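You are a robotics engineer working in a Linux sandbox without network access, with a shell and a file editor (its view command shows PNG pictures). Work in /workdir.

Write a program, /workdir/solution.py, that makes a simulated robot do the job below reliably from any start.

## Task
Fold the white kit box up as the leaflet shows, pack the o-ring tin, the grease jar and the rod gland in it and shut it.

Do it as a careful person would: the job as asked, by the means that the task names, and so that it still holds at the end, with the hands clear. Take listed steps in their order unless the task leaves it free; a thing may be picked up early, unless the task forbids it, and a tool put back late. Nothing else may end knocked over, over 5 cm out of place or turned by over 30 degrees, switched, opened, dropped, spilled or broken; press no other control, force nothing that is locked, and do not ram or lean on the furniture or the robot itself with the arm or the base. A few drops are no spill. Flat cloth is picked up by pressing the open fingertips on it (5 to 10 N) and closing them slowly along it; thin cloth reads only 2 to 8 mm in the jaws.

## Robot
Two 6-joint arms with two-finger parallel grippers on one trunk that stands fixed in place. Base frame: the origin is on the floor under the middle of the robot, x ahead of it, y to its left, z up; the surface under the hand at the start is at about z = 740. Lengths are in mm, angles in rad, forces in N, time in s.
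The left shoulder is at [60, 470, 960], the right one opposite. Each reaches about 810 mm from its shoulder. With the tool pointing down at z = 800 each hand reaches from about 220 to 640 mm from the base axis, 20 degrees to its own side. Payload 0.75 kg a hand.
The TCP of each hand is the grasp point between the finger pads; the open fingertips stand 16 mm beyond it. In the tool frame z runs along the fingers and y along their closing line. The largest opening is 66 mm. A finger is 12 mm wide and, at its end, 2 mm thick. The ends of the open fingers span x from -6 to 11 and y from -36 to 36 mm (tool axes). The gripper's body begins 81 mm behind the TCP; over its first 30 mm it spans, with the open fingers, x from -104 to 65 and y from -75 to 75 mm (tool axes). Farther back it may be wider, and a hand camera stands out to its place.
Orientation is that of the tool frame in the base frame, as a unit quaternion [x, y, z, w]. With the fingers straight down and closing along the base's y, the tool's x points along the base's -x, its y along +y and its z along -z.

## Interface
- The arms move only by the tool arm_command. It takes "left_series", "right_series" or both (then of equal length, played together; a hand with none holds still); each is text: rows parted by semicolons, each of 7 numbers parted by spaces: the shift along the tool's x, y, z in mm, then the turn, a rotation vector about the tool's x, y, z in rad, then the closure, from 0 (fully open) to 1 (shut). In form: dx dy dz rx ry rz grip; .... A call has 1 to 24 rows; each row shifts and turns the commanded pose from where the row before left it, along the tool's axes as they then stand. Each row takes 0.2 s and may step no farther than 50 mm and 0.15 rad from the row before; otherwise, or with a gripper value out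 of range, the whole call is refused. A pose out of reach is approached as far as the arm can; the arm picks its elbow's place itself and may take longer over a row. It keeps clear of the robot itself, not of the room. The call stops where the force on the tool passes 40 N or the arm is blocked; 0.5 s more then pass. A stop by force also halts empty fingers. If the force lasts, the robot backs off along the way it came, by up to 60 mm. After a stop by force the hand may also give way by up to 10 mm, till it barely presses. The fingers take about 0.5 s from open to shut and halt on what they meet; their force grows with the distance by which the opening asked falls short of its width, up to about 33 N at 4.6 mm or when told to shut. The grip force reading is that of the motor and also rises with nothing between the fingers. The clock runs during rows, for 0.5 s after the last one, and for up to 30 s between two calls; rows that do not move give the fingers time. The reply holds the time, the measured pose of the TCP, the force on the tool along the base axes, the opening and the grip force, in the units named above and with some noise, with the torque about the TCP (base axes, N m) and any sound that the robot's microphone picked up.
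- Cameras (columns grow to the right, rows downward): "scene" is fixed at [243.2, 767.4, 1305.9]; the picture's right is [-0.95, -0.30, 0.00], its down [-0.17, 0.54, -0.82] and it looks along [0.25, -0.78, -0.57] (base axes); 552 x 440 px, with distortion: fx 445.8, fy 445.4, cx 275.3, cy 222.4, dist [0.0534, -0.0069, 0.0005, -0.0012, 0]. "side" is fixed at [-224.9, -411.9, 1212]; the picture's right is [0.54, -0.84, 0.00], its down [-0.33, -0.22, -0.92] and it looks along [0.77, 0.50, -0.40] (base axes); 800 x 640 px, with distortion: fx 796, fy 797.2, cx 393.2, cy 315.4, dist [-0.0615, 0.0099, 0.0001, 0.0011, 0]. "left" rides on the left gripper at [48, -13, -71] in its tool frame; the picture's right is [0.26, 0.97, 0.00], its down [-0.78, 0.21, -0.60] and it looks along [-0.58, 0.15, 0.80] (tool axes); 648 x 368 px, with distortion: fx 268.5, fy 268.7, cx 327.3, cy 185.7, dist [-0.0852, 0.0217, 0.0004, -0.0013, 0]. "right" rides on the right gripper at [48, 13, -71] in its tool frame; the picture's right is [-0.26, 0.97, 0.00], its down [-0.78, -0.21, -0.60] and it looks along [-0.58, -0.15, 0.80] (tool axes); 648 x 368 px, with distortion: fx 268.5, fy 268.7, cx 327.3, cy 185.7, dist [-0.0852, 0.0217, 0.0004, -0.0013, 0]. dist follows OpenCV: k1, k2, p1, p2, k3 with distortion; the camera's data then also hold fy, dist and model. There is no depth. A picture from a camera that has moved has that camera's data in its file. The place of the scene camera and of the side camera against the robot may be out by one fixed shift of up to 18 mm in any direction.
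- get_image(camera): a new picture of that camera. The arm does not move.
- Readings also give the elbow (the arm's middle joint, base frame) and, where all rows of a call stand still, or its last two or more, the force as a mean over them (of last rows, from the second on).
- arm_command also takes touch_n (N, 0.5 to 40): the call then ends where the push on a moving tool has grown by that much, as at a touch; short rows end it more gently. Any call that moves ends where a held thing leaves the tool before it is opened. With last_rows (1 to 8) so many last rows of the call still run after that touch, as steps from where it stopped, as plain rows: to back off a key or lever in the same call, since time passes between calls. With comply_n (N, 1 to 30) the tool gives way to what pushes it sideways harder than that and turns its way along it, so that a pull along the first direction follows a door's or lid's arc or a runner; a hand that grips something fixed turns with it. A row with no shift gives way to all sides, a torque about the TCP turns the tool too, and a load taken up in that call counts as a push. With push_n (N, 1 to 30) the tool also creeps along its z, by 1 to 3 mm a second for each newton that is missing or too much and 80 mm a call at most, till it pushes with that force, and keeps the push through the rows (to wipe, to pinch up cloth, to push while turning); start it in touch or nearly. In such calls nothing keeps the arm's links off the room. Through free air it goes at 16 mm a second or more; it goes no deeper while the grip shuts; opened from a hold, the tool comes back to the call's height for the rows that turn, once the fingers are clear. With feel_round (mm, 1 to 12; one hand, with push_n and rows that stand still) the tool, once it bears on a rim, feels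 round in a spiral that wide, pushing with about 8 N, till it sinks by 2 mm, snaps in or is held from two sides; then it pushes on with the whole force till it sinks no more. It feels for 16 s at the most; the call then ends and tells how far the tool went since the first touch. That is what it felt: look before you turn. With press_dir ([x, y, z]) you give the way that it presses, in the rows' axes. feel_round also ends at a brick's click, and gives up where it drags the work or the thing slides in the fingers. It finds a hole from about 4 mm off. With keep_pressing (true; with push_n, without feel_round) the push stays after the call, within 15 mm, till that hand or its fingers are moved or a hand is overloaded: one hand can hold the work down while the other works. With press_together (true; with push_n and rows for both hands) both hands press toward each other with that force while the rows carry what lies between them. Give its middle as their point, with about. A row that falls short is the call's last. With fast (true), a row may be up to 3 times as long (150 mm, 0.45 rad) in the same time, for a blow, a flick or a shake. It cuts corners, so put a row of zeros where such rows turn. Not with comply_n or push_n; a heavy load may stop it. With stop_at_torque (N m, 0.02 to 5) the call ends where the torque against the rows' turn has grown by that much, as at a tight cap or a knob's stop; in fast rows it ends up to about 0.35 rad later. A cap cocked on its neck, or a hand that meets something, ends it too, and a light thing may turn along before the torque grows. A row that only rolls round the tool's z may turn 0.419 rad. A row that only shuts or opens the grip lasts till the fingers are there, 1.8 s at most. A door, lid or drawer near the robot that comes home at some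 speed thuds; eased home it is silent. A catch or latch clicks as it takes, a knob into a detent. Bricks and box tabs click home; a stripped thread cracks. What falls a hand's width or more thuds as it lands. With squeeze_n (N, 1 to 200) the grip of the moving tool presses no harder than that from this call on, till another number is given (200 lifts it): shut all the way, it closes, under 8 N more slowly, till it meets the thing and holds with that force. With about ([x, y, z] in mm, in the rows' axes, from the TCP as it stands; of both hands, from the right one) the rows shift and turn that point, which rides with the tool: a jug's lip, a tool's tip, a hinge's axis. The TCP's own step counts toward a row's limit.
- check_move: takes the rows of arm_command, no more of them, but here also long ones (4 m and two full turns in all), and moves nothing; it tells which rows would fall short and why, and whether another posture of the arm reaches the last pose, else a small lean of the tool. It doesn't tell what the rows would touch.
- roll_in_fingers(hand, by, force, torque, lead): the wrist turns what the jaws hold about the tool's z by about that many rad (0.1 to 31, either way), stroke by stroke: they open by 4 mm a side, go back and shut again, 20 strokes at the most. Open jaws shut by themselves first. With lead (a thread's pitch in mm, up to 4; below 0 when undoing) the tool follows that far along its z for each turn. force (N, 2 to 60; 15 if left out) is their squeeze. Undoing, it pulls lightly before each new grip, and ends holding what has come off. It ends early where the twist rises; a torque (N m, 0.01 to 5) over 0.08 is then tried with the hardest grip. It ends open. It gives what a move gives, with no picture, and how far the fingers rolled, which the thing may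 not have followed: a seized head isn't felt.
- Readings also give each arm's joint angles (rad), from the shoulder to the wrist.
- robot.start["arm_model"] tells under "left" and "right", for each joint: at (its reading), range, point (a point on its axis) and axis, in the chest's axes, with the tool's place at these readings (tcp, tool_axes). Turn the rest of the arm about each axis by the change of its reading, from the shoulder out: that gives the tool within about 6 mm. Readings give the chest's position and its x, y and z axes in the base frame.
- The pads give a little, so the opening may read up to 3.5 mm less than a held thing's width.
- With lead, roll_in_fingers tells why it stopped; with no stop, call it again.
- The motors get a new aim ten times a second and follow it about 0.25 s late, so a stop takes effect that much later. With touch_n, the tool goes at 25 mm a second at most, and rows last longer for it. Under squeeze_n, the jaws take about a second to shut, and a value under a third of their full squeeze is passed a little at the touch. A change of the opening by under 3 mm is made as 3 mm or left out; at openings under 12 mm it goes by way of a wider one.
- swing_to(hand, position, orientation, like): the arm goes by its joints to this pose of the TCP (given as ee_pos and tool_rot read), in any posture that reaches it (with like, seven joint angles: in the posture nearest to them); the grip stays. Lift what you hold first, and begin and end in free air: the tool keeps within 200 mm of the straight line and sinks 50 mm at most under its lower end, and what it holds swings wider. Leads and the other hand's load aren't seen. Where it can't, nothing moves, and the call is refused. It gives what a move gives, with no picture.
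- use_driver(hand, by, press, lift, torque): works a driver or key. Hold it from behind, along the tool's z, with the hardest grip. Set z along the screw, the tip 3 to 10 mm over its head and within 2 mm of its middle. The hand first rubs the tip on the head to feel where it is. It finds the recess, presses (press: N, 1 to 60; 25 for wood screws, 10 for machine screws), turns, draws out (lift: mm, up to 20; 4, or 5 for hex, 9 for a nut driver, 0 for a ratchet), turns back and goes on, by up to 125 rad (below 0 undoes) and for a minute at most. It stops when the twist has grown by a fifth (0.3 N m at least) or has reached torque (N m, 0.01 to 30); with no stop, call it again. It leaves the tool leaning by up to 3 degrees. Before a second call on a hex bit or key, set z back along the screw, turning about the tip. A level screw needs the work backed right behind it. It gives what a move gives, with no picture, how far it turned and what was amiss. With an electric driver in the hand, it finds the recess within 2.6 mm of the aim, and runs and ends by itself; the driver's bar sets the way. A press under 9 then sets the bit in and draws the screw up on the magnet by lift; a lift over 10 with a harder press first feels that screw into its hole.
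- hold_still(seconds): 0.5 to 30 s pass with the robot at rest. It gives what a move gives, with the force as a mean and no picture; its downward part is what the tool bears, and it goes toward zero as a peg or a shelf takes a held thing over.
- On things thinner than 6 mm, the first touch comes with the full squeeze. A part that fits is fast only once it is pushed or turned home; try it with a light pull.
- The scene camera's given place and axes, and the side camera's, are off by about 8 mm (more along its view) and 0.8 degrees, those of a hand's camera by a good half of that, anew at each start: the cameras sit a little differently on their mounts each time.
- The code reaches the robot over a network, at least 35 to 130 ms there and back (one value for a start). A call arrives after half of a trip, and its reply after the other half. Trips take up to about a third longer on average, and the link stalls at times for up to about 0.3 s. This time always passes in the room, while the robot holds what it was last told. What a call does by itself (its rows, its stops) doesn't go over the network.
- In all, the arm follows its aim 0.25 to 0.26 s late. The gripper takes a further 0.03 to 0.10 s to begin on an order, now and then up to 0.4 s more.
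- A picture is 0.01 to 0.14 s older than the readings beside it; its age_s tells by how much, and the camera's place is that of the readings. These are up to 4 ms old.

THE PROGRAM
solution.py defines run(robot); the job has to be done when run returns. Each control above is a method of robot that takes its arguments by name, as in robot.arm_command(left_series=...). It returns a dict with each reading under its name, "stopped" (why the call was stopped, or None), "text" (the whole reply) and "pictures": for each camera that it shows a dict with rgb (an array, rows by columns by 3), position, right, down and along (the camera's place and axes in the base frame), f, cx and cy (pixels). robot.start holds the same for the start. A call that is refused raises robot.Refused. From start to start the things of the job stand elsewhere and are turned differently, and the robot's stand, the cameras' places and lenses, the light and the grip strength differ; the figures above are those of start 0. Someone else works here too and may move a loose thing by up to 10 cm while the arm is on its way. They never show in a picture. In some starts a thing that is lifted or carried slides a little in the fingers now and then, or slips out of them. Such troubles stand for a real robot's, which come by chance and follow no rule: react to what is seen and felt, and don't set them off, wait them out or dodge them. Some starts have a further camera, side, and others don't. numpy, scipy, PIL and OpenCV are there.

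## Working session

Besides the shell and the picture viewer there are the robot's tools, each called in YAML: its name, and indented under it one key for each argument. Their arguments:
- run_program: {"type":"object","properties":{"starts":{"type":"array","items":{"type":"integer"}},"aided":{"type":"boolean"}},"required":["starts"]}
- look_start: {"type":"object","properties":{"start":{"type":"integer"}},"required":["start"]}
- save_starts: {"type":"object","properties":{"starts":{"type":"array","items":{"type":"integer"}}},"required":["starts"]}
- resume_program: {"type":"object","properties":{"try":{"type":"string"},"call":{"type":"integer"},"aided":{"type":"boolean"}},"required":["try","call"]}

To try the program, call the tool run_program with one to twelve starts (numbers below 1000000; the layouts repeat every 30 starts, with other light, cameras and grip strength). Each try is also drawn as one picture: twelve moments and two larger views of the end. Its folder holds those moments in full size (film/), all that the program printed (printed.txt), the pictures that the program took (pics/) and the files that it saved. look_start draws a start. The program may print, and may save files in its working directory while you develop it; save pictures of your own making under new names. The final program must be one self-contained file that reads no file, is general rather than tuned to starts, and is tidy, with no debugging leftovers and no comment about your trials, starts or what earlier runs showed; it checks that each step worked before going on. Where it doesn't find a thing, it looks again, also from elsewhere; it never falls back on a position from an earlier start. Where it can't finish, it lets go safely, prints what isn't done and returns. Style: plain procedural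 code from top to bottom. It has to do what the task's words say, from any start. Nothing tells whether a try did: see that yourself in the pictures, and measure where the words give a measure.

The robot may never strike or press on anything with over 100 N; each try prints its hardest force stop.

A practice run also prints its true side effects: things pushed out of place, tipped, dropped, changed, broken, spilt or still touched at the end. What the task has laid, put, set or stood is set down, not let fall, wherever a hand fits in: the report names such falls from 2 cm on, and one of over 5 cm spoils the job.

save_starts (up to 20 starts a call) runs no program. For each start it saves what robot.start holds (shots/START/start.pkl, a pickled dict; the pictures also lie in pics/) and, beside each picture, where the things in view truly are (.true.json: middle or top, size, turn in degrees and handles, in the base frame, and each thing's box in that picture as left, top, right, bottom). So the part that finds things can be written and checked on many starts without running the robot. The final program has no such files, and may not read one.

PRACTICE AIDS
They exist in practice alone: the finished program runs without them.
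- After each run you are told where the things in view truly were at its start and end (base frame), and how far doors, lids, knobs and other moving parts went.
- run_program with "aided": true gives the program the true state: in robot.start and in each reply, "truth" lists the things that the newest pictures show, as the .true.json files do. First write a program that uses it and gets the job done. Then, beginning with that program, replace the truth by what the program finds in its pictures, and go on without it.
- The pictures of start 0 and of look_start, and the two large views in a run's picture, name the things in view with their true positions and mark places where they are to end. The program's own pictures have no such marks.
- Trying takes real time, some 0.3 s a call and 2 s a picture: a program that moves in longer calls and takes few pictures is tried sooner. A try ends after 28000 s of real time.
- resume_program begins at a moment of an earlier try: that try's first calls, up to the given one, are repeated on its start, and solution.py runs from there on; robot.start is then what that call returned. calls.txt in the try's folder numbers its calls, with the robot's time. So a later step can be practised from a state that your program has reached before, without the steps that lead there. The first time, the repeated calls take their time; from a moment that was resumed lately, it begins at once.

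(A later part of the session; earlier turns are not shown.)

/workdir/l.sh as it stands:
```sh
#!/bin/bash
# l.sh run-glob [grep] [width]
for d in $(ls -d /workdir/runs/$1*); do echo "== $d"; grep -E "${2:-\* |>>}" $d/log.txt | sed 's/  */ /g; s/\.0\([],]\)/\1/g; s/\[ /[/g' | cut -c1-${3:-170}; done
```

```bash
cd /workdir && sed -n 1,420p src/e_steps.py
```

```text
# ---------------------------------------------------------------- moves that many steps share

# Where the hands wait, with the box in view between their open fingers.
READY = {'left': pose(leaning(-80, 3, -15), (330, 320, 1050)), 'right': pose(leaning(58, 9, 25), (282, -210, 1005))}

# Where on the table (x, y, turn) the arms reach best for each part of the job.
NEAR_SIDE_PLACE, FAR_SIDE_PLACE, FRONT_PLACE = (435, 40, 0), (343, 18, 0), (370, 25, 0)
LID_PLACE, PACKING_PLACE = (355, 55, -15), (365, -10, -15)


def until(done, step, what, tries=4):
    """Do a step and look, as often as it takes to work."""
    for _ in range(tries):
        if done():
            return
        try:
            step()
        except Failed as reason:
            print('%s: %s; trying again' % (what, reason))
            let_go()
        look()
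    if not done():
        raise GiveUp(what)


def withdraw(*hands):
    """Straight up, then to the waiting poses."""
    for hand in hands:
        move(hand, [raised(S.goal[hand], max(15, TABLE + 120 - S.goal[hand][2, 3]))], 20)
    travel({hand: READY[hand] for hand in hands}, OPEN)


def let_go():
    """Loosen the jaws and draw the hands back out of whatever they were doing."""
    for _ in range(3):
        try:
            busy = [hand for hand in HANDS if np.linalg.norm(S.goal[hand][:3, 3] - READY[hand][:3, 3]) > 20]
            for hand in busy:
                play({hand: [row(tool(hand), S.opening[hand])]}, yielding=True)
                if S.reply[hand + '_opening'] > 0.5:
                    jaws(hand, min(OPEN, S.reply[hand + '_opening'] + 14), squeeze_n=200)
                move(hand, [backed(S.goal[hand], 55)], 12)
            if busy:
                withdraw(*busy)
            return
        except Failed as reason:
            print('drawing back: %s' % reason)


def come_down(hand, T, opening):
    travel({hand: raised(T, max(20, TABLE + 120 - T[2, 3]))}, opening)
    glance(hand)
    move(hand, [T], 20)


def smooth(keys, step=6):
    """Rows that lead through key rows in small steps."""
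    path = [keys[0]]
    for (A, opening_a, force_a), (B, opening_b, force_b) in zip(keys, keys[1:]):
        poses = line(A, B, step, 0.08)
        for T, u in zip(poses, np.arange(1, len(poses) + 1) / len(poses)):
            path.append(row(T, opening_a + (opening_b - opening_a) * u, force_a + (force_b - force_a) * u))
    return path


def from_box(path):
    return [row(S.box @ T, opening, S.box[:3, :3] @ force) for T, opening, force in path]


def here(hand):
    return row(inverse(S.box) @ S.goal[hand], S.opening[hand])


def work(hand, path, brace=0.0, yielding=False):
    """Follow rows given in the box frame. With brace, the hand that holds the box down leans against the push."""
    paths = {hand: from_box(path)}
    if brace:
        helper = other(hand)
        S.drift[helper] = np.zeros(6)
        paths[helper] = [row(S.goal[helper], S.opening[helper], -S.pressure * UP - brace * force * (1, 1, 0))
                         for _, _, force in paths[hand]]
    play(paths, yielding)


def tip_at(R, point):
    return pose(R, np.asarray(point, float) - R @ TIP)


def on_card(R, x, y):
    """The pose at which the shut fingertips touch flat card with their lowest corner."""
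    return tip_at(R, (x, y, CARD + abs(R[2, 0]) * TIP_WIDTH / 2 + abs(R[2, 1]) * 2.1))


def hold_down(hand, T, force):
    """Press the shut fingertips on the card at a pose in the box frame."""
    T = S.box @ T
    come_down(hand, raised(T, 10), 0)
    play({hand: [row(raised(T, z), 0) for z in (6, 3, 0)] + [row(T, 0, -force * k * UP) for k in (0.2, 0.5, 1, 1)]})
    S.pressure, S.anchor = force, apply(tool(hand), TIP)


def follow(hand):
    """The box goes where the fingertips that hold it down have gone."""
    tip = apply(tool(hand), TIP)
    S.box, S.anchor = shift(*(tip - S.anchor)[:2]) @ S.box, tip


def pinch(hand, what, least, most):
    if not least <= jaws(hand, 0) <= most:
        raise Failed('the jaws missed the %s' % what)


def cramped(T):
    """By how much the hand's body at a low pose comes too near the robot's own front."""
    corners = [(x, s * y, z) for x, y, z in ((65, 22, -66), (65, 22, -92), (32, 75, -81), (-32, 75, -81)) for s in (1, -1)]
    return max(0, 205 - apply(T, corners)[:, 0].min())


def lies_at(place, within=12):
    off = between(on_table(*place), S.box)
    return np.linalg.norm(off[3:]) < within and abs(off[2]) < within / 200


# ---------------------------------------------------------------- sliding the blank

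def places_toward(place):
    a, b = box_state(), np.array([np.radians(place[2]), *place[:2]])
    count = int(max(np.linalg.norm(b[1:] - a[1:]) / 10, abs(b[0] - a[0]) * 25)) + 3
    return [box_at(state) for state in np.linspace(a, a + 1.08 * (b - a), count)]


def dragging_poses(hand, places):
    """Poses of a fingertip that rides on the blank through places, at a spot that the arm reaches well."""
    def riding(point, tilt):
        return raised(on_card(leaning(heading(hand, point), tilt), *point[:2]), TABLE)

    def least_tilt(point):
        return next((tilt for tilt in range(40) if stretch(hand, riding(point, tilt)) < 510), 40)

    choices, front = [], (-115, -60, -170) if S.angles['front wall'] < 5 else (0,)
    for x in (0, -55, 55):
        for y in (front if hand == 'right' else (200, 150, 260)):
            points = np.array([apply(B, (x, y, 0)) for B in places])
            tilts = np.linspace(least_tilt(points[0]), least_tilt(points[-1]), len(points))
            poses = [riding(point, tilt) for point, tilt in zip(points, tilts)]
            far = max(0, max(stretch(hand, T) for T in poses) - 520)
            tight = max(cramped(T) for T in poses) + max(0, points[:, 0].max() - 520)
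            choices.append((3 * len(choices) + tilts.max() + far + 3 * tight, poses))
    return min(choices, key=lambda choice: choice[0])[1]


def slide_blank(place):
    places, paths = places_toward(place), {}
    for hand in ('right', 'left'):
        poses = dragging_poses(hand, places)
        way = poses[-1][:3, 3] - poses[0][:3, 3]
        force = -8 * UP + 3 * way / (np.linalg.norm(way) + 2)
        hold_down(hand, inverse(S.box) @ poses[0], 8)
        paths[hand] = [row(T, 0, force) for T in poses + poses[-1:]] + [row(poses[-1], 0, -6 * UP)]
    play(paths)
    S.box = places[-1]
    withdraw(*HANDS)


def blank_lies_at(place):
    """Whether the blank is where the next move needs it; if not, it is slid there, to be looked at again."""
    if lies_at(place):
        return True
    slide_blank(place)
    return False


# ---------------------------------------------------------------- the side walls

def hinge(point, outward, ahead, tilt, skew):
    """A crease of the floor, and how the open hand stands astride it: tilted along it toward ahead."""
    outward, ahead = np.array([*outward, 0.0]), np.array([*ahead, 0.0])
    return SimpleNamespace(point=np.array([*point, 0.0]), outward=outward, ahead=ahead, tilt=tilt, skew=skew,
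                           outer=np.sign(np.cross(UP, ahead) @ outward))


def astride(crease, lean):
    """Tool axes astride a crease, leaning outward so that the outer finger is the lower."""
    return (rz(crease.skew * crease.outer) @ turn(np.cross(UP, crease.outward), lean)
            @ turn(np.cross(crease.ahead, UP), crease.tilt) @ pointing(-UP, np.cross(UP, crease.ahead)))


def finger_corner(crease, R, offset):
    """From the TCP to the lower corner of the fingertip that stands at an offset outward."""
    corners = [R @ (TIP + (x, crease.outer * offset, 0)) for x in (-TIP_WIDTH / 2, TIP_WIDTH / 2)]
    return min(corners, key=lambda corner: corner[2])


def outer_tip(crease, r, z, lean, push=0.0, lift=0.0, opening=OPEN):
    """A row with the outer fingertip r out from the crease and z up, pushing inward and lifting."""
    R = astride(crease, lean)
    T = pose(R, crease.point + r * crease.outward + z * UP - finger_corner(crease, R, opening / 2))
    return row(T, opening, lift * UP - push * crease.outward)


def take_edge(hand, crease):
    """Slide the outer fingertip along the table to the side's cut edge, set the inner one on the floor, and squeeze."""
    keys = ((6, 7, 6, 0, 0), (6, 3, 6, 0, 0), (6, 0, 6, 0, 1), (6, 0, 6, 0, 2), (3, 0, 6, 2, 2), (0, 0, 6, 2, 2), (-3, 0, 6, 2, 2),
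            (-3, 0, 6, 2, 2), (-3, 0, 4, 2, 2), (-3, 0, 2.3, 2, 4), (-3, 0, 2.3, 2, 8), (-3, 0, 2.3, 2, 14), (-3, 0, 2.3, 2, 14))
    work(hand, [outer_tip(crease, WALL + r, z, lean, push, -down) for r, z, lean, push, down in keys])
    jaws(hand, 46, 1, squeeze_n=9)


def lever(creases, angles, heights=(0,), efforts=(1,)):
    """Turn hands (hand -> crease) about their inner fingertips, which press on the floor."""
    paths = {hand: [] for hand in creases}
    for hand, crease in creases.items():
        for angle, z, effort in np.broadcast(angles, heights, efforts):
            R = astride(crease, 2.3 - angle)
            T = pose(R, crease.point - 16 * crease.outward + (CARD + z) * UP - finger_corner(crease, R, -OPEN / 2))
            paths[hand] += from_box([row(T, S.opening[hand], -effort * (14 * UP + 1.5 * crease.outward))])
    play(paths, yielding=True)


def leave_edge(creases, angle):
    lever(creases, angle, 0, (0.8, 0.6, 0.4))
    S.opening.update({hand: min(OPEN, S.reply[hand + '_opening'] + 1) for hand in creases})
    lever(creases, angle, (0, 5, 12), 0)
    for hand in creases:
        jaws(hand, OPEN, 1, squeeze_n=200)


def lever_up(s):
    """One hand lifts the side a little by its cut edge, so that both get a full hold on that edge.
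    Turning both then bends the crease, and the side stays off the table."""
    creases = {hand: hinge((s * SIDE_X, e * 74), (s, 0), (0, -e), 23 - e, 4) for hand, e in zip(HANDS, (1, -1))}
    first = {'left': creases['left']}
    for hand in HANDS:
        come_down(hand, S.box @ outer_tip(creases[hand], WALL + 6, 12, 6)[0], OPEN)
    take_edge('left', creases['left'])
    expect(side(s), 16)
    lever(first, (1, 3, 5, 7.5))
    fingers(s, 'left')
    take_edge('right', creases['right'])
    leave_edge(first, 7.5)
    take_edge('left', creases['left'])
    fingers(s, 'right')
    lever(creases, np.linspace(1, 28, 14))
    fingers(s, 'left')
    fingers(s, 'right')
    wait(2)
    leave_edge(creases, 28)
    withdraw(*HANDS)


def fold_over(hand, crease, angle, weight, shove):
    """Push a side up from its angle and far past upright, so that it springs back to upright."""
    def over(a, lean, push, lift):
        r, z = 0.76 * WALL * polar(a)
        return outer_tip(crease, r, z + CARD, lean, push, lift, 30)

    if angle < 40:
        keys = [outer_tip(crease, WALL + 10, 12, 12), outer_tip(crease, WALL + 6, 2.5, 12),
                outer_tip(crease, WALL * 0.88, 2.5, 12), outer_tip(crease, WALL * 0.75, WALL * 0.3, 12, 2),
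                outer_tip(crease, WALL * 0.4, WALL * 0.5, 12, 3, 0, 48)]
    else:
        r = WALL * polar(angle)[0]
        keys = [outer_tip(crease, r + 24, WALL * 0.6, 12), outer_tip(crease, r * 0.5 + 6, WALL * 0.6, 12, 2, 0, 48)]
    come_down(hand, S.box @ keys[0][0], OPEN)
    follow(other(hand))
    keys += [over(a, 12 + (a - 90) * 0.2, *(polar(a)[::-1] * a / 33)) for a in (90, 104, 118, 132)]
    work(hand, smooth(keys), 0.5)
    follow(other(hand))
    path = [over(132 + 18 * u, 21, shove, -4 - weight * u) for u in np.linspace(0, 1, 7)]
    work(hand, path, 0.5)
    wait(4)
    keys = [outer_tip(crease, r, z, lean, opening=opening) for r, z, lean, opening in
            ((-WALL * 0.4, WALL * 0.65, 18, 30), (0, WALL * 0.8, 15, 30), (18, WALL * 0.8, 10, 40), (18, WALL + 25, 5, 40))]
    work(hand, smooth(path[-1:] + keys, 12), 0.3)


def stand_side(s):
    hand, angle = 'right' if s < 0 else 'left', S.angles[side(s)]
    if s < 0:
        crease, weight, shove = hinge((-SIDE_X, -20), (-1, 0), (0, 1), 20, 4), 12, 2.5
        hold_down('left', on_card(ry(-10) @ rx(-36) @ rz(115) @ DOWN, 35, 10), 16)
    else:
        crease, weight, shove = hinge((SIDE_X, 40), (1, 0), (0, -1), 38, 4), 10, 0
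        hold_down('right', on_card(ry(-11) @ rx(34) @ rz(17) @ DOWN, -35, 10), 16)
    expect(side(s), 88)
    expect(ear(s, 1), -32)
    expect(ear(s, -1), -32)
    fold_over(hand, crease, angle, weight, shove)
    withdraw(hand, other(hand))


def raise_side(s):
    flat = S.angles[side(s)] < 8
    if blank_lies_at(NEAR_SIDE_PLACE if s < 0 else FRONT_PLACE if flat else FAR_SIDE_PLACE):
        lever_up(s) if flat else stand_side(s)


# ---------------------------------------------------------------- the ears

def edge_grip(name, angles, point, toward, flip):
    """The pose (box frame) that takes a panel by its faces at a point, the fingers pointing along it."""
    R = pointing(np.array([*toward, 0.0]), flip * UP)
    return panel_pose(name, angles) @ pose(R, (*point, CARD / 2) - R[:, 0] * TIP[0])


def ear_grip(s, e, angle, radius, depth):
    angles = {side(s): min(S.angles[side(s)], 90), ear(s, e): angle}
    return edge_grip(ear(s, e), angles, (s * (147.5 - depth), e * (83.3 + radius)), (-s, 0), -e)


def take_from_above(hand, T, opening, what, least=0.8, most=5):
    T = S.box @ T
    come_down(hand, raised(T, 42), opening)
    move(hand, [T], 12)
    pinch(hand, what, least, most)


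def turn_ear(s, e):
    if not blank_lies_at(FAR_SIDE_PLACE if s > 0 else FRONT_PLACE):
        return
    hand, helper = ('left', 'right') if e > 0 else ('right', 'left')
    y = -170 if e > 0 else 200
    hold_down(helper, on_card(S.box[:3, :3].T @ leaning(heading(helper, apply(S.box, (0, y, 0))), 10), 0, y), 12)
    angle = max(S.angles[ear(s, e)], -8 if s < 0 else -22)
    take_from_above(hand, ear_grip(s, e, angle, 45, 4), 58, 'ear')
    expect(ear(s, e), 89)
    work(hand, [row(ear_grip(s, e, a, 45, 4), 0) for a in np.linspace(angle, 157, int((157 - angle) / 8) + 2)])
    wait(4)
    work(hand, [row(ear_grip(s, e, a, 45, 4), 0) for a in np.linspace(157, 90, 9)])
    jaws(hand, 26)
    withdraw(hand, helper)


# ---------------------------------------------------------------- the front wall

FRONT = hinge((0, -END_Y), (0, -1), (1, 0), 12, 0)
FRONT_PANELS = ('front wall', 'wall top', 'inner wall')


def hold_floor():
    hold_down('left', on_card(rx(-30) @ pointing(-UP, np.array([0.0, 1.0, 0.0])), 0, 40), 14)


def tip_tray():
    """Tip the tray forward by an ear: that bends the front wall's crease, and the wall then stays off the table."""
    grip = ear_grip(-1, -1, S.angles[ear(-1, -1)] - 3, 34, 16)
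    take_from_above('right', grip, 36, 'ear')
    expect('front wall', 16)
    path = [about((0, -END_Y, CARD / 2), rx(a)) @ grip for a in np.linspace(0, 40, 12)]
    work('right', [row(T, 0, -2 * UP) for T in path])
    wait(1)
    work('right', [row(T, 0) for T in path[::-1]])
    jaws('right', 33)
    withdraw('right')


def stand_front_wall():
    """Slip a finger under the front wall and push it upright; it springs back half way."""
    crease = hinge((0, -END_Y), (0, -1), (1, 0), 12, 4)
    keys = [outer_tip(crease, *key) for key in ((122, 12, 12), (116, 6, 15), (98, 6, 20), (90, 28, 20), (68, 45, 20, 1),
                                                (30, 45, 12, 2), (0, 45, 6, 3))]
    hold_floor()
    come_down('right', S.box @ keys[0][0], OPEN)
    expect('front wall', 47)
    work('right', smooth(keys, 8), 0.3)
    wait(1)
    keys = keys[-1:] + [outer_tip(crease, *key) for key in ((45, 45, 12), (80, 75, 12), (80, 125, 12), (160, 125, 20))]
    work('right', smooth(keys, 15), 0.3)
    withdraw('right', 'left')


def break_wall_top():
    """Take the inner wall by its faces and bend the crease at the top of the front wall."""
    def holding(wall, top, distance=37, opening=0, push=0.0):
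        R = astride(FRONT, 90 - wall - top)
        r, z = 52.9 * polar(wall) + distance * polar(wall + top)
        T = pose(R, FRONT.point + r * FRONT.outward + (z + CARD / 2) * UP - R[:, 0] * TIP[0])
        return row(T, opening, -push * (polar(wall)[0] * FRONT.outward + polar(wall)[1] * UP))

    wall, top = S.angles['front wall'], S.angles['wall top']
    hold_floor()
    travel({'right': S.box @ holding(wall, top, 100)[0]}, 46)
    move('right', [S.box @ holding(wall, top)[0]])
    pinch('right', 'inner wall', 0.8, 5)
    expect('front wall', 37)
    expect('wall top', 48, 'inner wall')
    path = [holding(wall + (70 - wall) * u, top, push=12 * u) for u in (0.25, 0.5, 0.75, 1)]
    path += [holding(70, top + (42 - top) * u, push=12) for u in np.linspace(0, 1, 8)]
    work('right', path + [holding(70 - 45 * u, 42 + 55 * u, push=12 - 9 * u) for u in np.linspace(0, 1, 9)], 0.3)
    wait(3)
    work('right', [holding(25 + 18 * u, 97 - 47 * u) for u in np.linspace(0, 1, 6)])
    jaws('right', 40)
    move('right', [S.box @ holding(43, 50, 97)[0]])
    withdraw('right', 'left')


def inner_tip(r, z, lean, opening, push=0.0, down=0.0):
    """A row with the inner fingertip r out from the front crease and z up."""
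    R = astride(FRONT, lean)
    T = pose(R, FRONT.point + r * FRONT.outward + z * UP - R @ (TIP - (0, FRONT.outer * opening / 2, 0)))
    return row(T, opening, -down * UP - push * FRONT.outward)


def roll_inner_wall():
    """The outer finger stands the front wall up while the inner one rolls the inner wall over the ears."""
    keys = [inner_tip(*key) for key in (
        (70, 78, 32, 56), (20, 76, 32, 56, 1), (-10, 68, 32, 56, 2), (-45, 66, 32, 56, 3), (-42, 50, 22, 48, 2, 3),
        (-39, 34, 12, 43, 1, 4), (-33, 22, 5, 37, 0, 4), (-30, 14, 0, 33, 0, 2), (-31, 5, 0, 34, 0, 3))]
    hold_floor()
    travel({'right': S.box @ raised(keys[0][0], 42)}, 56)
    move('right', [S.box @ keys[0][0]], 20)
    follow('left')
    for name in FRONT_PANELS:
        expect(name, 90)
    work('right', smooth(keys[:4]), 0.3, yielding=True)
    tabs('up')
    work('right', smooth(keys[3:7], 3), 0.3, yielding=True)
    tabs('over')
```

```bash
cd /workdir && sed -n 420,840p src/e_steps.py; cat src/z_dev.py
```

```text
    tabs('over')
    work('right', smooth(keys[6:], 3) + keys[-1:] * 2, yielding=True)
    tabs('low')
    play({'left': [row(raised(S.goal['left'], z), 0) for z in (0, 5, 15, 30)]}, yielding=True)
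    pinch_layers()
    withdraw('left')
    catch_tabs()


def straddle_front_wall():
    """Come down round both layers of a front wall whose tabs are not home."""
    keys = [inner_tip(-57, 11, 0, OPEN), inner_tip(-24, 11, 0, 34)]
    come_down('right', raised(S.box @ keys[0][0], 55), OPEN)
    for name in FRONT_PANELS:
        expect(name, 90)
    move('right', [S.box @ keys[0][0]], 8)
    work('right', smooth(keys, 2), yielding=True)
    pinch_layers()
    catch_tabs()


def pinch_layers():
    """Shut the jaws on both layers; where the tabs stick on the floor, easing off lets them ride up."""
    for _ in range(6):
        if jaws('right', 0, 6) < 11:
            break
        tabs('stuck')
        jaws('right', S.reply['right_opening'] + 5)
        wait(2)
    tabs('pinched')


def catch_tabs():
    """Slide the eased jaws down the two layers: that draws the tabs into the floor's slots."""
    for squeeze in (14, 8):
        closed = jaws('right', 0, 6, squeeze_n=squeeze) < 11
    _, y, z = apply(inverse(S.box) @ tool('right'), TIP)
    S.box = S.box @ shift(y=y - WALL_Y)
    for down in (3, 6, 9, 12):
        if closed and not S.clicks:
            T = tip_at(astride(FRONT, 0), (0, WALL_Y, max(4, z - down * 0.7)))
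            work('right', [row(T, 0, -down * UP)] * 2, yielding=True)
            tabs('drawn %d' % down)
    play({'right': [row(tool('right'), 0)] * 2}, yielding=True)
    jaws('right', S.reply['right_opening'] + 8, squeeze_n=200)
    move('right', [raised(S.goal['right'], 7)], 4, 1)
    jaws('right', OPEN)
    move('right', [raised(S.goal['right'], 80)])
    if closed:
        seat_tabs()
    withdraw('right')


def seat_tabs():
    """Push on top of the front wall, harder and harder, till the tabs are right home."""
    top = tip_at(leaning(90), (0, WALL_Y + 2, WALL + CARD + 1))
    travel({'right': S.box @ raised(top, 30)}, 0)
    work('right', [row(raised(top, z), 0) for z in (20, 12, 6, 3, 0)] + [row(top, 0, -4 * UP)])
    S.drift['right'][2] *= -0.7
    for down in (9, 13, 16, 19, 22):
        work('right', [row(top, 0, -down * UP)] * 2)
        note('* pressed', down, S.clicks)
        if (S.clicks and down >= 16) or np.linalg.norm(S.reply['right_wrist_force']) > 31:
            break


def latched():
    return S.clicks > 0 and S.angles['front wall'] > 80 and S.angles['wall top'] + S.angles['inner wall'] > 165


def fold_front_wall():
    wall, top = S.angles['front wall'], S.angles['wall top']
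    if not lies_at(FRONT_PLACE, 35):
        slide_blank(FRONT_PLACE)
    elif wall > 75 and top + S.angles['inner wall'] > 115:
        straddle_front_wall()
    elif top > 30:
        roll_inner_wall()
    elif wall > 33:
        break_wall_top()
    elif wall > 9:
        stand_front_wall()
    else:
        tip_tray()


# ---------------------------------------------------------------- the back wall, the wings and the flap

def wall_grip(x, tilt):
    return tip_at(ry(-tilt) @ DOWN, (x, WALL_Y, 18))


def take_front_wall(hand, x, tilt):
    take_from_above(hand, wall_grip(x, tilt), 40, 'front wall', 5, 13)


def leave_front_wall(hand):
    jaws(hand, 33)
    withdraw(hand)


def carry_box(place):
    take_front_wall('right', 0, 12)
    target = on_table(*place) @ wall_grip(0, 12)
    move('right', [raised(S.goal['right'], 3), raised(target, 3), target], 12, 1)
    S.box = on_table(*place)
    leave_front_wall('right')


def raise_back_wall():
    """Tip the tray onto its back while the lid lies on the table; the back wall then stays well up."""
    take_front_wall('left', -15, 8)
    expect('back wall', 33, 'lid')
    path = [about((0, END_Y, CARD / 2), rx(-a)) @ wall_grip(-15, 8) for a in np.linspace(0, 92, 24)]
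    work('left', [row(T, 0, -2 * UP) for T in path])
    wait(3)
    work('left', [row(T, 0) for T in path[::-1]])
    leave_front_wall('left')


def lid_panel_grip(name, angle):
    angles = {**S.angles, name: angle}
    if name == 'lid flap':
        return edge_grip(name, angles, (0, 333), polar(-80), -1)
    s = 1 if name == wing(1) else -1
    return edge_grip(name, angles, (s * 129.5, 274), polar(-90 - s * np.interp(angle, (105, 140), (4, 26))), s)


def bend(name, farthest, rest):
    """Take a wing or the flap by its faces and bend it so far that it springs back to rest."""
    angle = S.angles[name]
    T = S.box @ lid_panel_grip(name, angle)
    travel({'left': pose(leaning(-90, 35), (390, 350, 1000))}, 46)
    travel({'left': backed(T, 60)})
    move('left', [T], 12)
    pinch('left', name, 0.8, 5)
    expect(name, rest)
    work('left', [row(lid_panel_grip(name, a), 0) for a in np.linspace(angle, farthest, int((farthest - angle) / 6) + 3)])
    wait(4)
    work('left', [row(lid_panel_grip(name, a), 0) for a in np.linspace(farthest, rest, 10)])
    jaws('left', 26)
    move('left', [backed(S.goal['left'], 70)], 20)


# name: how far it is bent, where it comes to rest, the least angle that will do
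LID_BENDS = {wing(1): (168, 91, 85), wing(-1): (168, 91, 85), 'lid flap': (124, 70, 60)}


def unbent():
    return [name for name, (_, _, least) in LID_BENDS.items() if S.angles[name] < least]


def bend_wings_and_flap():
    take_front_wall('right', 0, 12)
    for name in unbent():
        bend(name, *LID_BENDS[name][:2])
    travel({'left': pose(leaning(-90, 35), (390, 350, 1000))})
    travel({'left': READY['left']}, OPEN)
    leave_front_wall('right')


# ---------------------------------------------------------------- the tin, the jar and the gland

def item_grip(point, direction, tilt):
    """The right hand's pose round an item that stands on point (x, y, z), the fingertips just clear of the ground."""
    R = leaning(direction, tilt)
    return pose(R, np.asarray(point, float) + 11 * UP - R @ (TIP[0], 0, 9))


def best_grip(name):
    """Direction and tilt: as upright as the reach allows, with the fingers clear of the other items."""
    point, choices = S.items[name], []
    for swing in (0, 20, -20, 40, -40, 60, -60, 80, -80):
        direction = heading('right', point) + swing
        fingers = [point[:2] + r * polar(direction + 90) for r in (-42, 42)]
        room = min(np.linalg.norm(f - p[:2]) - ITEMS[n][0] / 2 for f in fingers for n, p in S.items.items() if n != name)
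        for tilt in range(8, 45, 4):
            T = item_grip(point, direction, tilt)
            strain = max(0, 20 - room) + max(0, stretch('right', T) - 570) + cramped(T)
            choices.append((abs(swing) / 20 + tilt / 2 + strain, direction, tilt))
    return min(choices)[1:]


def pick_up(name):
    """Take an item in the right hand and lift it a little; gives the hand's tilt."""
    for _ in range(4):
        point = S.items[name]
        direction, tilt = best_grip(name)
        travel({'right': raised(item_grip(point, direction, tilt), 90)}, OPEN)
        find_item_below(name)
        if np.linalg.norm(S.items[name] - point) < 15:
            break
    T = item_grip(S.items[name], direction, tilt)
    move('right', [raised(T, 50), T], 12)
    if abs(jaws('right', 0, 5) - ITEMS[name][0] + 1.5) > 5:
        raise Failed('the jaws missed the %s' % name)
    return tilt


def put_down(name, point, direction, tilt, height):
    """Carry the held item at a height above the table and set it on a point."""
    T = item_grip(point, direction, tilt)
    move('right', [raised(S.goal['right'], height)])
    travel({'right': raised(T, height - (point[2] - TABLE))})
    if S.reply['right_opening'] < ITEMS[name][0] - 8:
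        raise Failed('the %s slipped out' % name)
    move('right', [raised(T, 10)])
    move('right', [raised(T, -1)], 4, 1)
    jaws('right', min(OPEN, ITEMS[name][0] + 11))
    S.items[name] = np.array(point, float)
    move('right', [raised(T, 75)])


def too_far(point):
    return stretch('right', item_grip(point, heading('right', point), 8)) > 570


def in_the_way(name):
    point, margin = S.items[name], ITEMS[name][0] / 2 + 10
    swept = [apply(inverse(B), point) for B in places_toward(NEAR_SIDE_PLACE)]
    return point[1] > -205 - margin or any(abs(p[0]) < 150 + margin and p[1] > -202 - margin for p in swept)


def parking_place(name):
    """A bare spot on the table beside the work, clear of the other items."""
    choices = []
    for x in range(320, 600, 15):
        for y in range(-262, -400, -15):
            point = np.array([x, y, TABLE])
            room = min(np.linalg.norm(point - p) for n, p in S.items.items() if n != name)
            cost = np.linalg.norm(point - S.items[name]) / 30 + max(0, 95 - room)
            choices.append((cost + 100 * too_far(point + (15, 0, 0)) + 100 * (1 - bare_table(name, point)), x, y))
    return np.array([*min(choices)[1:], TABLE])


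def park(name):
    point = parking_place(name)
    tilt = pick_up(name)
    directions = heading('right', point) + np.arange(0, 90, 10)
    wrists = np.degrees([backward('right', item_grip(point, direction, tilt))[3:5] for direction in directions])
    put_down(name, point, directions[np.argmax((abs(wrists[:, 0]) < 95) & (wrists[:, 1] > 24))], tilt, 36)


def in_box(name):
    x, y, _ = apply(inverse(S.box), S.items[name])
    return abs(x) < 85 and abs(y) < 75


def pack(name):
    if too_far(S.items[name]):
        park(name)
    else:
        tilt = pick_up(name)
        put_down(name, apply(S.box, (*ITEMS[name][2], CARD)), np.degrees(box_state()[0]), tilt, 75)
    withdraw('right')


# ---------------------------------------------------------------- shutting

BACK = hinge((0, END_Y), (0, 1), (1, 0), 0, 0)
FACING_FRONT = rx(46) @ rz(-90) @ DOWN


def lean_over(lid):
    return min(68, 90 - lid + 17 * polar(lid)[1])


def behind_lid(wall, lid, reach, lean, push=0.0):
    """A row with the left hand's upper fingertip behind the lid, at a reach from its crease."""
    _, y, z = apply(panel_pose('lid', {'back wall': wall, 'lid': lid}), (0, 139.4 + reach, -1))
    across, rise = OPEN * polar(lean)
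    return outer_tip(BACK, y - END_Y + across, z - rise, lean, push)


def over_lid(lid, push=0.0, down=0.0):
    """A row with the left hand astride the lid's crease: one fingertip behind the back wall, one on the lid."""
    return outer_tip(BACK, CARD / 2, 36, lean_over(lid), push, -down)


def before_front(y, z):
    """The right hand's pose with both open fingertips toward the front wall."""
    return S.box @ tip_at(FACING_FRONT, (0, y, z))


def on_flap(lid, flap, push=0.0):
    """A row with the upper corners of the right hand's open fingertips on the flap."""
    point = apply(panel_pose('lid flap', {'back wall': 90, 'lid': lid, 'lid flap': flap}), (0, 329, 0))
    return row(tip_at(FACING_FRONT, point - FACING_FRONT[:, 0] * TIP_WIDTH / 2), OPEN, (0, push, 0))


def swing_lid_over():
    """The left hand stands the back wall up and lowers the lid most of the way, while the right one backs the box."""
    wall, lid = S.angles['back wall'], S.angles['lid']
    stop = before_front(-89, 36)
    travel({'right': raised(backed(stop, 40), 40)}, OPEN)
    move('right', [backed(stop, 15), stop], 10)
    reach = 135 if lid < 20 else 42
    start = S.box @ behind_lid(wall - 900 / (reach + WALL), lid, reach, 68)[0]
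    travel({'left': pose(leaning(-90, 35), (390, 380, 1000))}, OPEN)
    travel({'left': backed(start, 55)})
    move('left', [start])
    for name in ('back wall', 'lid', 'lid flap', wing(1), wing(-1)):
        expect(name, 90)
    work('left', [behind_lid(wall + (90 - wall) * u, lid, reach + (52 - reach) * u ** 2, 68 + (lean_over(lid) - 68) * u, 3 * u)
                  for u in np.linspace(0, 1, 22)])
    peek()
    work('left', smooth([here('left')] + [over_lid(a, 2, 3) for a in np.linspace(max(30, min(lid + 5, 69)), 69, 10)], 4))
    S.pressure = 3


def tuck_flap():
    """The right fingertips bend the flap inward and draw it down behind the front wall; the left hand backs the box."""
    move('right', [before_front(-122, 42), before_front(-122, 92)], 10)
    peek()
    work('right', [on_flap(69, a, max(0, a - 70) / 11) for a in np.linspace(52, 110, 13)], 0.7)
    peek()
    play({'left': from_box([over_lid(a, 3, 4) for a in np.linspace(69, 80, 9)]),
          'right': from_box([on_flap(a, 110, 3.5) for a in np.linspace(69, 77.5, 9)])})
    peek()
    play({'left': from_box([over_lid(81, 3 - k, 7) for k in np.linspace(0, 3, 9)]),
          'right': from_box(smooth([on_flap(77.5, 110, 3.5), row(inverse(S.box) @ before_front(-100, 68), OPEN)], 4))})
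    work('left', [over_lid(a, 0, 8) for a in (82, 84, 84)])
    lag = tool('left')[2, 3] - S.goal['left'][2, 3]
    note('* lag', lag)
    peek()
    if lag > 2:
        raise Failed('the flap does not go in')


def shut_lid():
    swing_lid_over()
    checkpoint('over')
    tuck_flap()
    work('left', [over_lid(a, 0, 9) for a in (86, 88, 90, 90)])
    wait(3)
    peek()
    move('left', [backed(S.goal['left'], 40)], 5)
    move('right', [backed(S.goal['right'], 30)])
    withdraw('left', 'right')


# ---------------------------------------------------------------- the job

def begin(robot):
    S.robot, S.reply, S.clicks = robot, robot.start, 0
    S.errors, S.box, S.items = np.zeros(24), None, {}
    S.doubt = np.diag(np.r_[np.tile([0.03, 0.015, 0.02, 0.06, 0.035, 0.04, 0.01, 0.01, 0.005, 6, 6, 6], 2), 0, 0, 0] ** 2)
    S.angles, S.unsure = {name: 0.0 for name in PANELS}, set()
    S.drift, S.command, S.goal, S.trust, S.opening, S.mount = {}, {}, {}, {}, {}, {}
    for hand in HANDS:
        start_afresh(hand)
        S.command[hand], S.trust[hand], S.opening[hand] = pose(DOWN, S.command[hand][:3, 3]), 2, OPEN


def clear_the_way():
    def blocking():
        return [name for name in ITEMS if in_the_way(name) or too_far(S.items[name])]

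    def park_next():
        park(min(blocking(), key=lambda name: S.items[name][1]))
        withdraw('right')
        find_items()

    find_items()
    until(lambda: not blocking(), park_next, 'making room for the blank', 7)


def fold_tray():
    until(lambda: lies_at(NEAR_SIDE_PLACE), lambda: slide_blank(NEAR_SIDE_PLACE), 'sliding the blank into reach')
    calibrate(FINE_VIEWS)
    checkpoint('fine')
    for s in (-1, 1):
        until(lambda: S.angles[side(s)] > 82, lambda: raise_side(s), 'folding up the ' + side(s), 12)
    checkpoint('sides')
    for s in (1, -1):
        for e in (1, -1):
            until(lambda: S.angles[ear(s, e)] > 78, lambda: turn_ear(s, e), 'turning in the ' + ear(s, e), 7)
    checkpoint('ears')
    until(latched, fold_front_wall, 'rolling the front wall', 13)
    checkpoint('front')


def fold_lid():
    until(lambda: lies_at(LID_PLACE), lambda: carry_box(LID_PLACE), 'moving the box into reach')
    until(lambda: S.angles['back wall'] > 26, raise_back_wall, 'folding up the back wall')
    checkpoint('back')
    until(lambda: not unbent(), bend_wings_and_flap, 'folding in the wings and the flap')
    checkpoint('lid')


def pack_and_shut():
    until(lambda: lies_at(PACKING_PLACE), lambda: carry_box(PACKING_PLACE), 'moving the box to the items')
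    for name in ITEMS:
        def pack_and_check():
            find_items()
            pack(name)
            find_items()
        until(lambda: in_box(name), pack_and_check, 'packing the ' + name, 5)
    checkpoint('packed')
    until(lambda: S.angles['back wall'] > 82 and S.angles['lid'] > 85, shut_lid, 'shutting the lid')


def run(robot):
    begin(robot)
    try:
        survey()
        checkpoint('coarse')
        clear_the_way()
        fold_tray()
        fold_lid()
        pack_and_shut()
        print('The box is folded, packed and shut.')
    except (Failed, GiveUp) as reason:
        let_go()
        print('Not done: %s, and the steps after it.' % reason)


# ================================================================ development hooks (not in the final program)
import os, pickle, time, traceback
np.set_printoptions(precision=1, suppress=True, linewidth=220)
D = SimpleNamespace(out=None, calls=0, log=[], truth={}, fresh=set(), data=[])
def note(*a): print('#%d' % D.calls, *a, file=D.out, flush=True)
def short(n): return ''.join(w[0] for w in n.split())
def take_truth(r):
    for t in r.get('truth') or []:
        n = t['name'].replace('white kit box ', ''); D.truth[n] = t; D.fresh.add(n)
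    now = {t['name'].replace('white kit box ', ''): t for t in r.get('truth') or []}
    for s in (1, -1):
        for e in (1, -1):
            if side(s) not in now and ear(s, e) in now and 'white kit box' in now:
                p = apply(inverse(true_box()), now[ear(s, e)]['pivot']); a = np.array(now[ear(s, e)]['axis']) @ true_box()[:3, :3]
                a = a * np.sign(a[0] * (p[0] - s * SIDE_X) + a[2] * (p[2] - 1.35))
                D.truth[side(s)] = dict(now=float(np.degrees(np.arctan2(a[2], s * a[0])))); D.fresh.add(side(s))
def true_box():
    b = D.truth['white kit box']; return on_table(*b['centre'][:2], b['yaw'])
def state(): return {k: v for k, v in vars(S).items() if k not in ('robot', 'reply')}
class Spy:
    def __init__(s, robot): s.r = robot; s.start = robot.start; s.Refused = robot.Refused
    def arm_command(s, **k):
        r = s.r.arm_command(**k); D.calls += 1
        D.data.append({a: v for a, v in r.items() if a not in ('pictures', 'truth', 'text')})
        extra = [l for l in r['text'].split('\n') if not l.startswith(('left_', 'right_', 'time_s', 'chest', 'left joints', 'right joints', 'truth', 'stops so far'))]
        if extra: note('>>', extra)
        return r
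    def hold_still(s, **k): D.calls += 1; return s.r.hold_still(**k)
    def get_image(s, camera):
        r = s.r.get_image(camera=camera); D.calls += 1; take_truth(r); p = dict(r['pictures'][camera])
        p['rgb'] = cv2.imencode('.png', p['rgb'])[1]
        D.log.append(dict(call=D.calls, tag=[f.name for f in traceback.extract_stack()[-6:-1]], cam=camera, pic=p, truth=r.get('truth'), S=pickle.dumps(state()),
                          reply={k: v for k, v in S.reply.items() if k not in ('pictures', 'truth', 'arm_model')}))
        return r
_play = play
def play(paths, yielding=False):
    who = [f.name for f in traceback.extract_stack()[-4:-1] if f.name not in ('work', 'until', '<lambda>')]
    try: _play(paths, yielding)
    finally:
        for h in paths:
            T, G, B = tool(h), S.goal[h], S.box if S.box is not None else np.eye(4)
            note('   ', '/'.join(who), h[0], 't=%.0f' % S.reply['time_s'], 'at', apply(inverse(B), T[:3, 3]), 'err', B[:3, :3].T @ (T[:3, 3] - G[:3, 3]), 'F', S.reply[h + '_wrist_force'], 'op', S.reply[h + '_opening'], 'd %d' % stretch(h, G))
def checkpoint(name):
    name += '2' * os.path.exists(name + '.pkl'); pickle.dump((state(), D.truth, D.calls), open(name + '.pkl', 'wb')); note('* saved', name)
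def restore(path):
    st, D.truth, D.calls = pickle.load(open(path, 'rb')); vars(S).update(st)
def report(tag=''):
    b = D.truth.get('white kit box')
    if b: note('* truth', tag, b['centre'], b['yaw'], b['tilt'], ' '.join('%s=%.0f' % (short(n), D.truth[n]['now']) for n in PANELS if n in D.fresh and abs(D.truth[n].get('now', 0)) > 1.5),
               ' '.join('%s(%.0f,%.0f,%.0f|%s)' % (n[0], *D.truth[n]['centre'], D.truth[n].get('tilt')) for n in ITEMS if n in D.fresh))
    D.fresh = set()
_print = print
def print(*a, **k):
    _print(*a, **k)
    if 'file' not in k: note('* print', *a)
def wrap(main):
    def run(robot):
        D.out = open('log.txt', 'w'); take_truth(robot.start); t0 = time.time()
        try: main(Spy(robot))
        except BaseException: note('* crash', traceback.format_exc()); raise
        finally:
            note('* end', 'sim %.0f real %.0f' % (S.reply['time_s'], time.time() - t0), time.ctime(t0))
            pickle.dump(D.log, open('log.pkl', 'wb')); pickle.dump(D.data, open('data.pkl', 'wb'))
    return run
def restore_at(run, call):
    L = [e for e in pickle.load(open('/workdir/runs/%s/log.pkl' % run, 'rb')) if e['call'] <= call]
    assert L[-1]['call'] == call
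    vars(S).update(pickle.loads(L[-1]['S'])); D.calls = call; D.cams = ['scene']
    for e in L[-3:]: take_truth(e)

def fingers(s, hand):
    take_picture(hand); B = true_box(); out = hand
    for h in (hand,):
        T = inverse(B) @ tool(h); w = S.reply[h + '_opening']
        P = np.array([min([apply(T, TIP + (x, u * w / 2, 0)) for x in (-4.9, 4.9)], key=lambda p: p[2]) for u in (1, -1)]); P = P[np.argsort(P[:, 0] * s)]
        out += ' [%.1f %.1f|%.1f %.1f] w%.1f g%.0f F%.0f' % (P[0, 0] * s - SIDE_X, P[0, 2], P[1, 0] * s - SIDE_X, P[1, 2], w, S.reply[h + '_grip_force'], np.linalg.norm(S.reply[h + '_wrist_force']))
    note('* lever', out, D.truth[side(s)]['now'])
def peek(cam='scene'):
    D.fresh = set(); take_picture(cam); report('peek')
def resume_from(run, call):
    restore_at(run, call); S.box = true_box()
    for e in pickle.load(open('/workdir/runs/%s/log.pkl' % run, 'rb')):
        if call - 3 < e['call'] <= call: take_truth(e)
    for n in PANELS:
        if n in D.fresh and n != 'floor': S.angles[n] = D.truth[n]['now']
def auto_resume(robot, pattern):
    """Find the picture call of an earlier run that this resume begins at, and restore the state that followed it."""
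    import glob
    S.robot, S.reply = robot, robot.start; best = []
    for f in glob.glob('/workdir/runs/%s/log.pkl' % pattern):
        for e in pickle.load(open(f, 'rb')):
            r = e['reply']; dt = robot.start['time_s'] - r['time_s']
            if -1 < dt < 40: best.append((sum(np.linalg.norm(np.subtract(r[h + '_ee_pos'], robot.start[h + '_ee_pos'])) for h in HANDS) + dt / 10 - e['call'] * 1e-6, f.split('/')[-2], e['call']))
    _, run, call = min(best); note('* from', run, call, _)
    resume_from(run, call); S.reply = robot.start

def tabs(tag):
    D.fresh = set(); take_picture('scene')
    if not all(n in D.fresh for n in FRONT_PANELS): take_picture('right')
    a = {n: D.truth[n]['now'] for n in FRONT_PANELS}
    T = inverse(true_box()) @ tool('right'); w = S.reply['right_opening']
    P = np.array([apply(T, TIP + (0, u * w / 2, 0))[1:] for u in (1, -1)]); P = P[np.argsort(-P[:, 0])]
    note('* tabs', tag, list(a.values()), 'tab', apply(panel_pose('inner wall', a), (0, -201.4, 1.35))[1:], 'op', w, S.reply['right_grip_force'], 'tips', P[0], P[1], S.clicks, 'box', true_box()[:2, 3])
```

```bash
cd /workdir && cat b.sh ll.sh lv.sh && ./b.sh src/y_truth.py && python3 -c "import solution" && ls dev runs | tail -60 | tr '\n' ' ' && du -sh runs && df -h . | tail -1
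```

```text
#!/bin/bash
cd /workdir; cat src/a_geom.py src/b_arm.py src/c_see.py src/d_look.py src/e_steps.py src/z_dev.py "$@" > solution.py; echo "run = wrap(run)" >> solution.py; python3 -m py_compile solution.py
#!/bin/bash
/workdir/l.sh "$1" "${2:-.}" ${3:-170} | sed 's/ o(.*//; s/ [rl]s=\(89\|90\)//g; s/ [rl][fb]e=\(89\|90\)//g; s/shut_lid\///; s/ op \(65.9\|65.7\)//'
#!/bin/bash
for f in /workdir/runs/$1/log.txt; do echo == $f; grep -E "${2:-\* (truth|print|lever)|>>}" $f | sed 's/ o(.*//; s/\* truth //; s/, 74[12].0//; s/\.0\([] ,]\)/\1/g; s/ [rl][fb]e=-[0-9]*//g' | cut -c1-${3:-140}; done
049_start0 049_start3 049_start6 050_start3 051_start3 052_start0 052_start12 052_start21 052_start7 053_start0 054_start0 054_start12 054_start21 054_start3 055_start0 055_start21 055_start9 056_start21 057_start21 058_start9 059_start9 060_start0 060_start21 060_start3 060_start9 061_start3 062_start1 062_start12 062_start26 062_start7 063_start3 064_start3 065_start3 066_start3 067_start26 068_start26 069_start2 069_start4 069_start5 069_start8 070_start8 071_start8 072_start5 073_start5 074_start5 075_start5 076_start13 076_start2 076_start5 076_start8 077_start8 078_start8 079_start8 080_start8 081_start8 082_start8 083_start13 084_start13 085_start13 086_start13 5.7G	runs
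/dev/vda        252G  7.2G   74G   9% /
```

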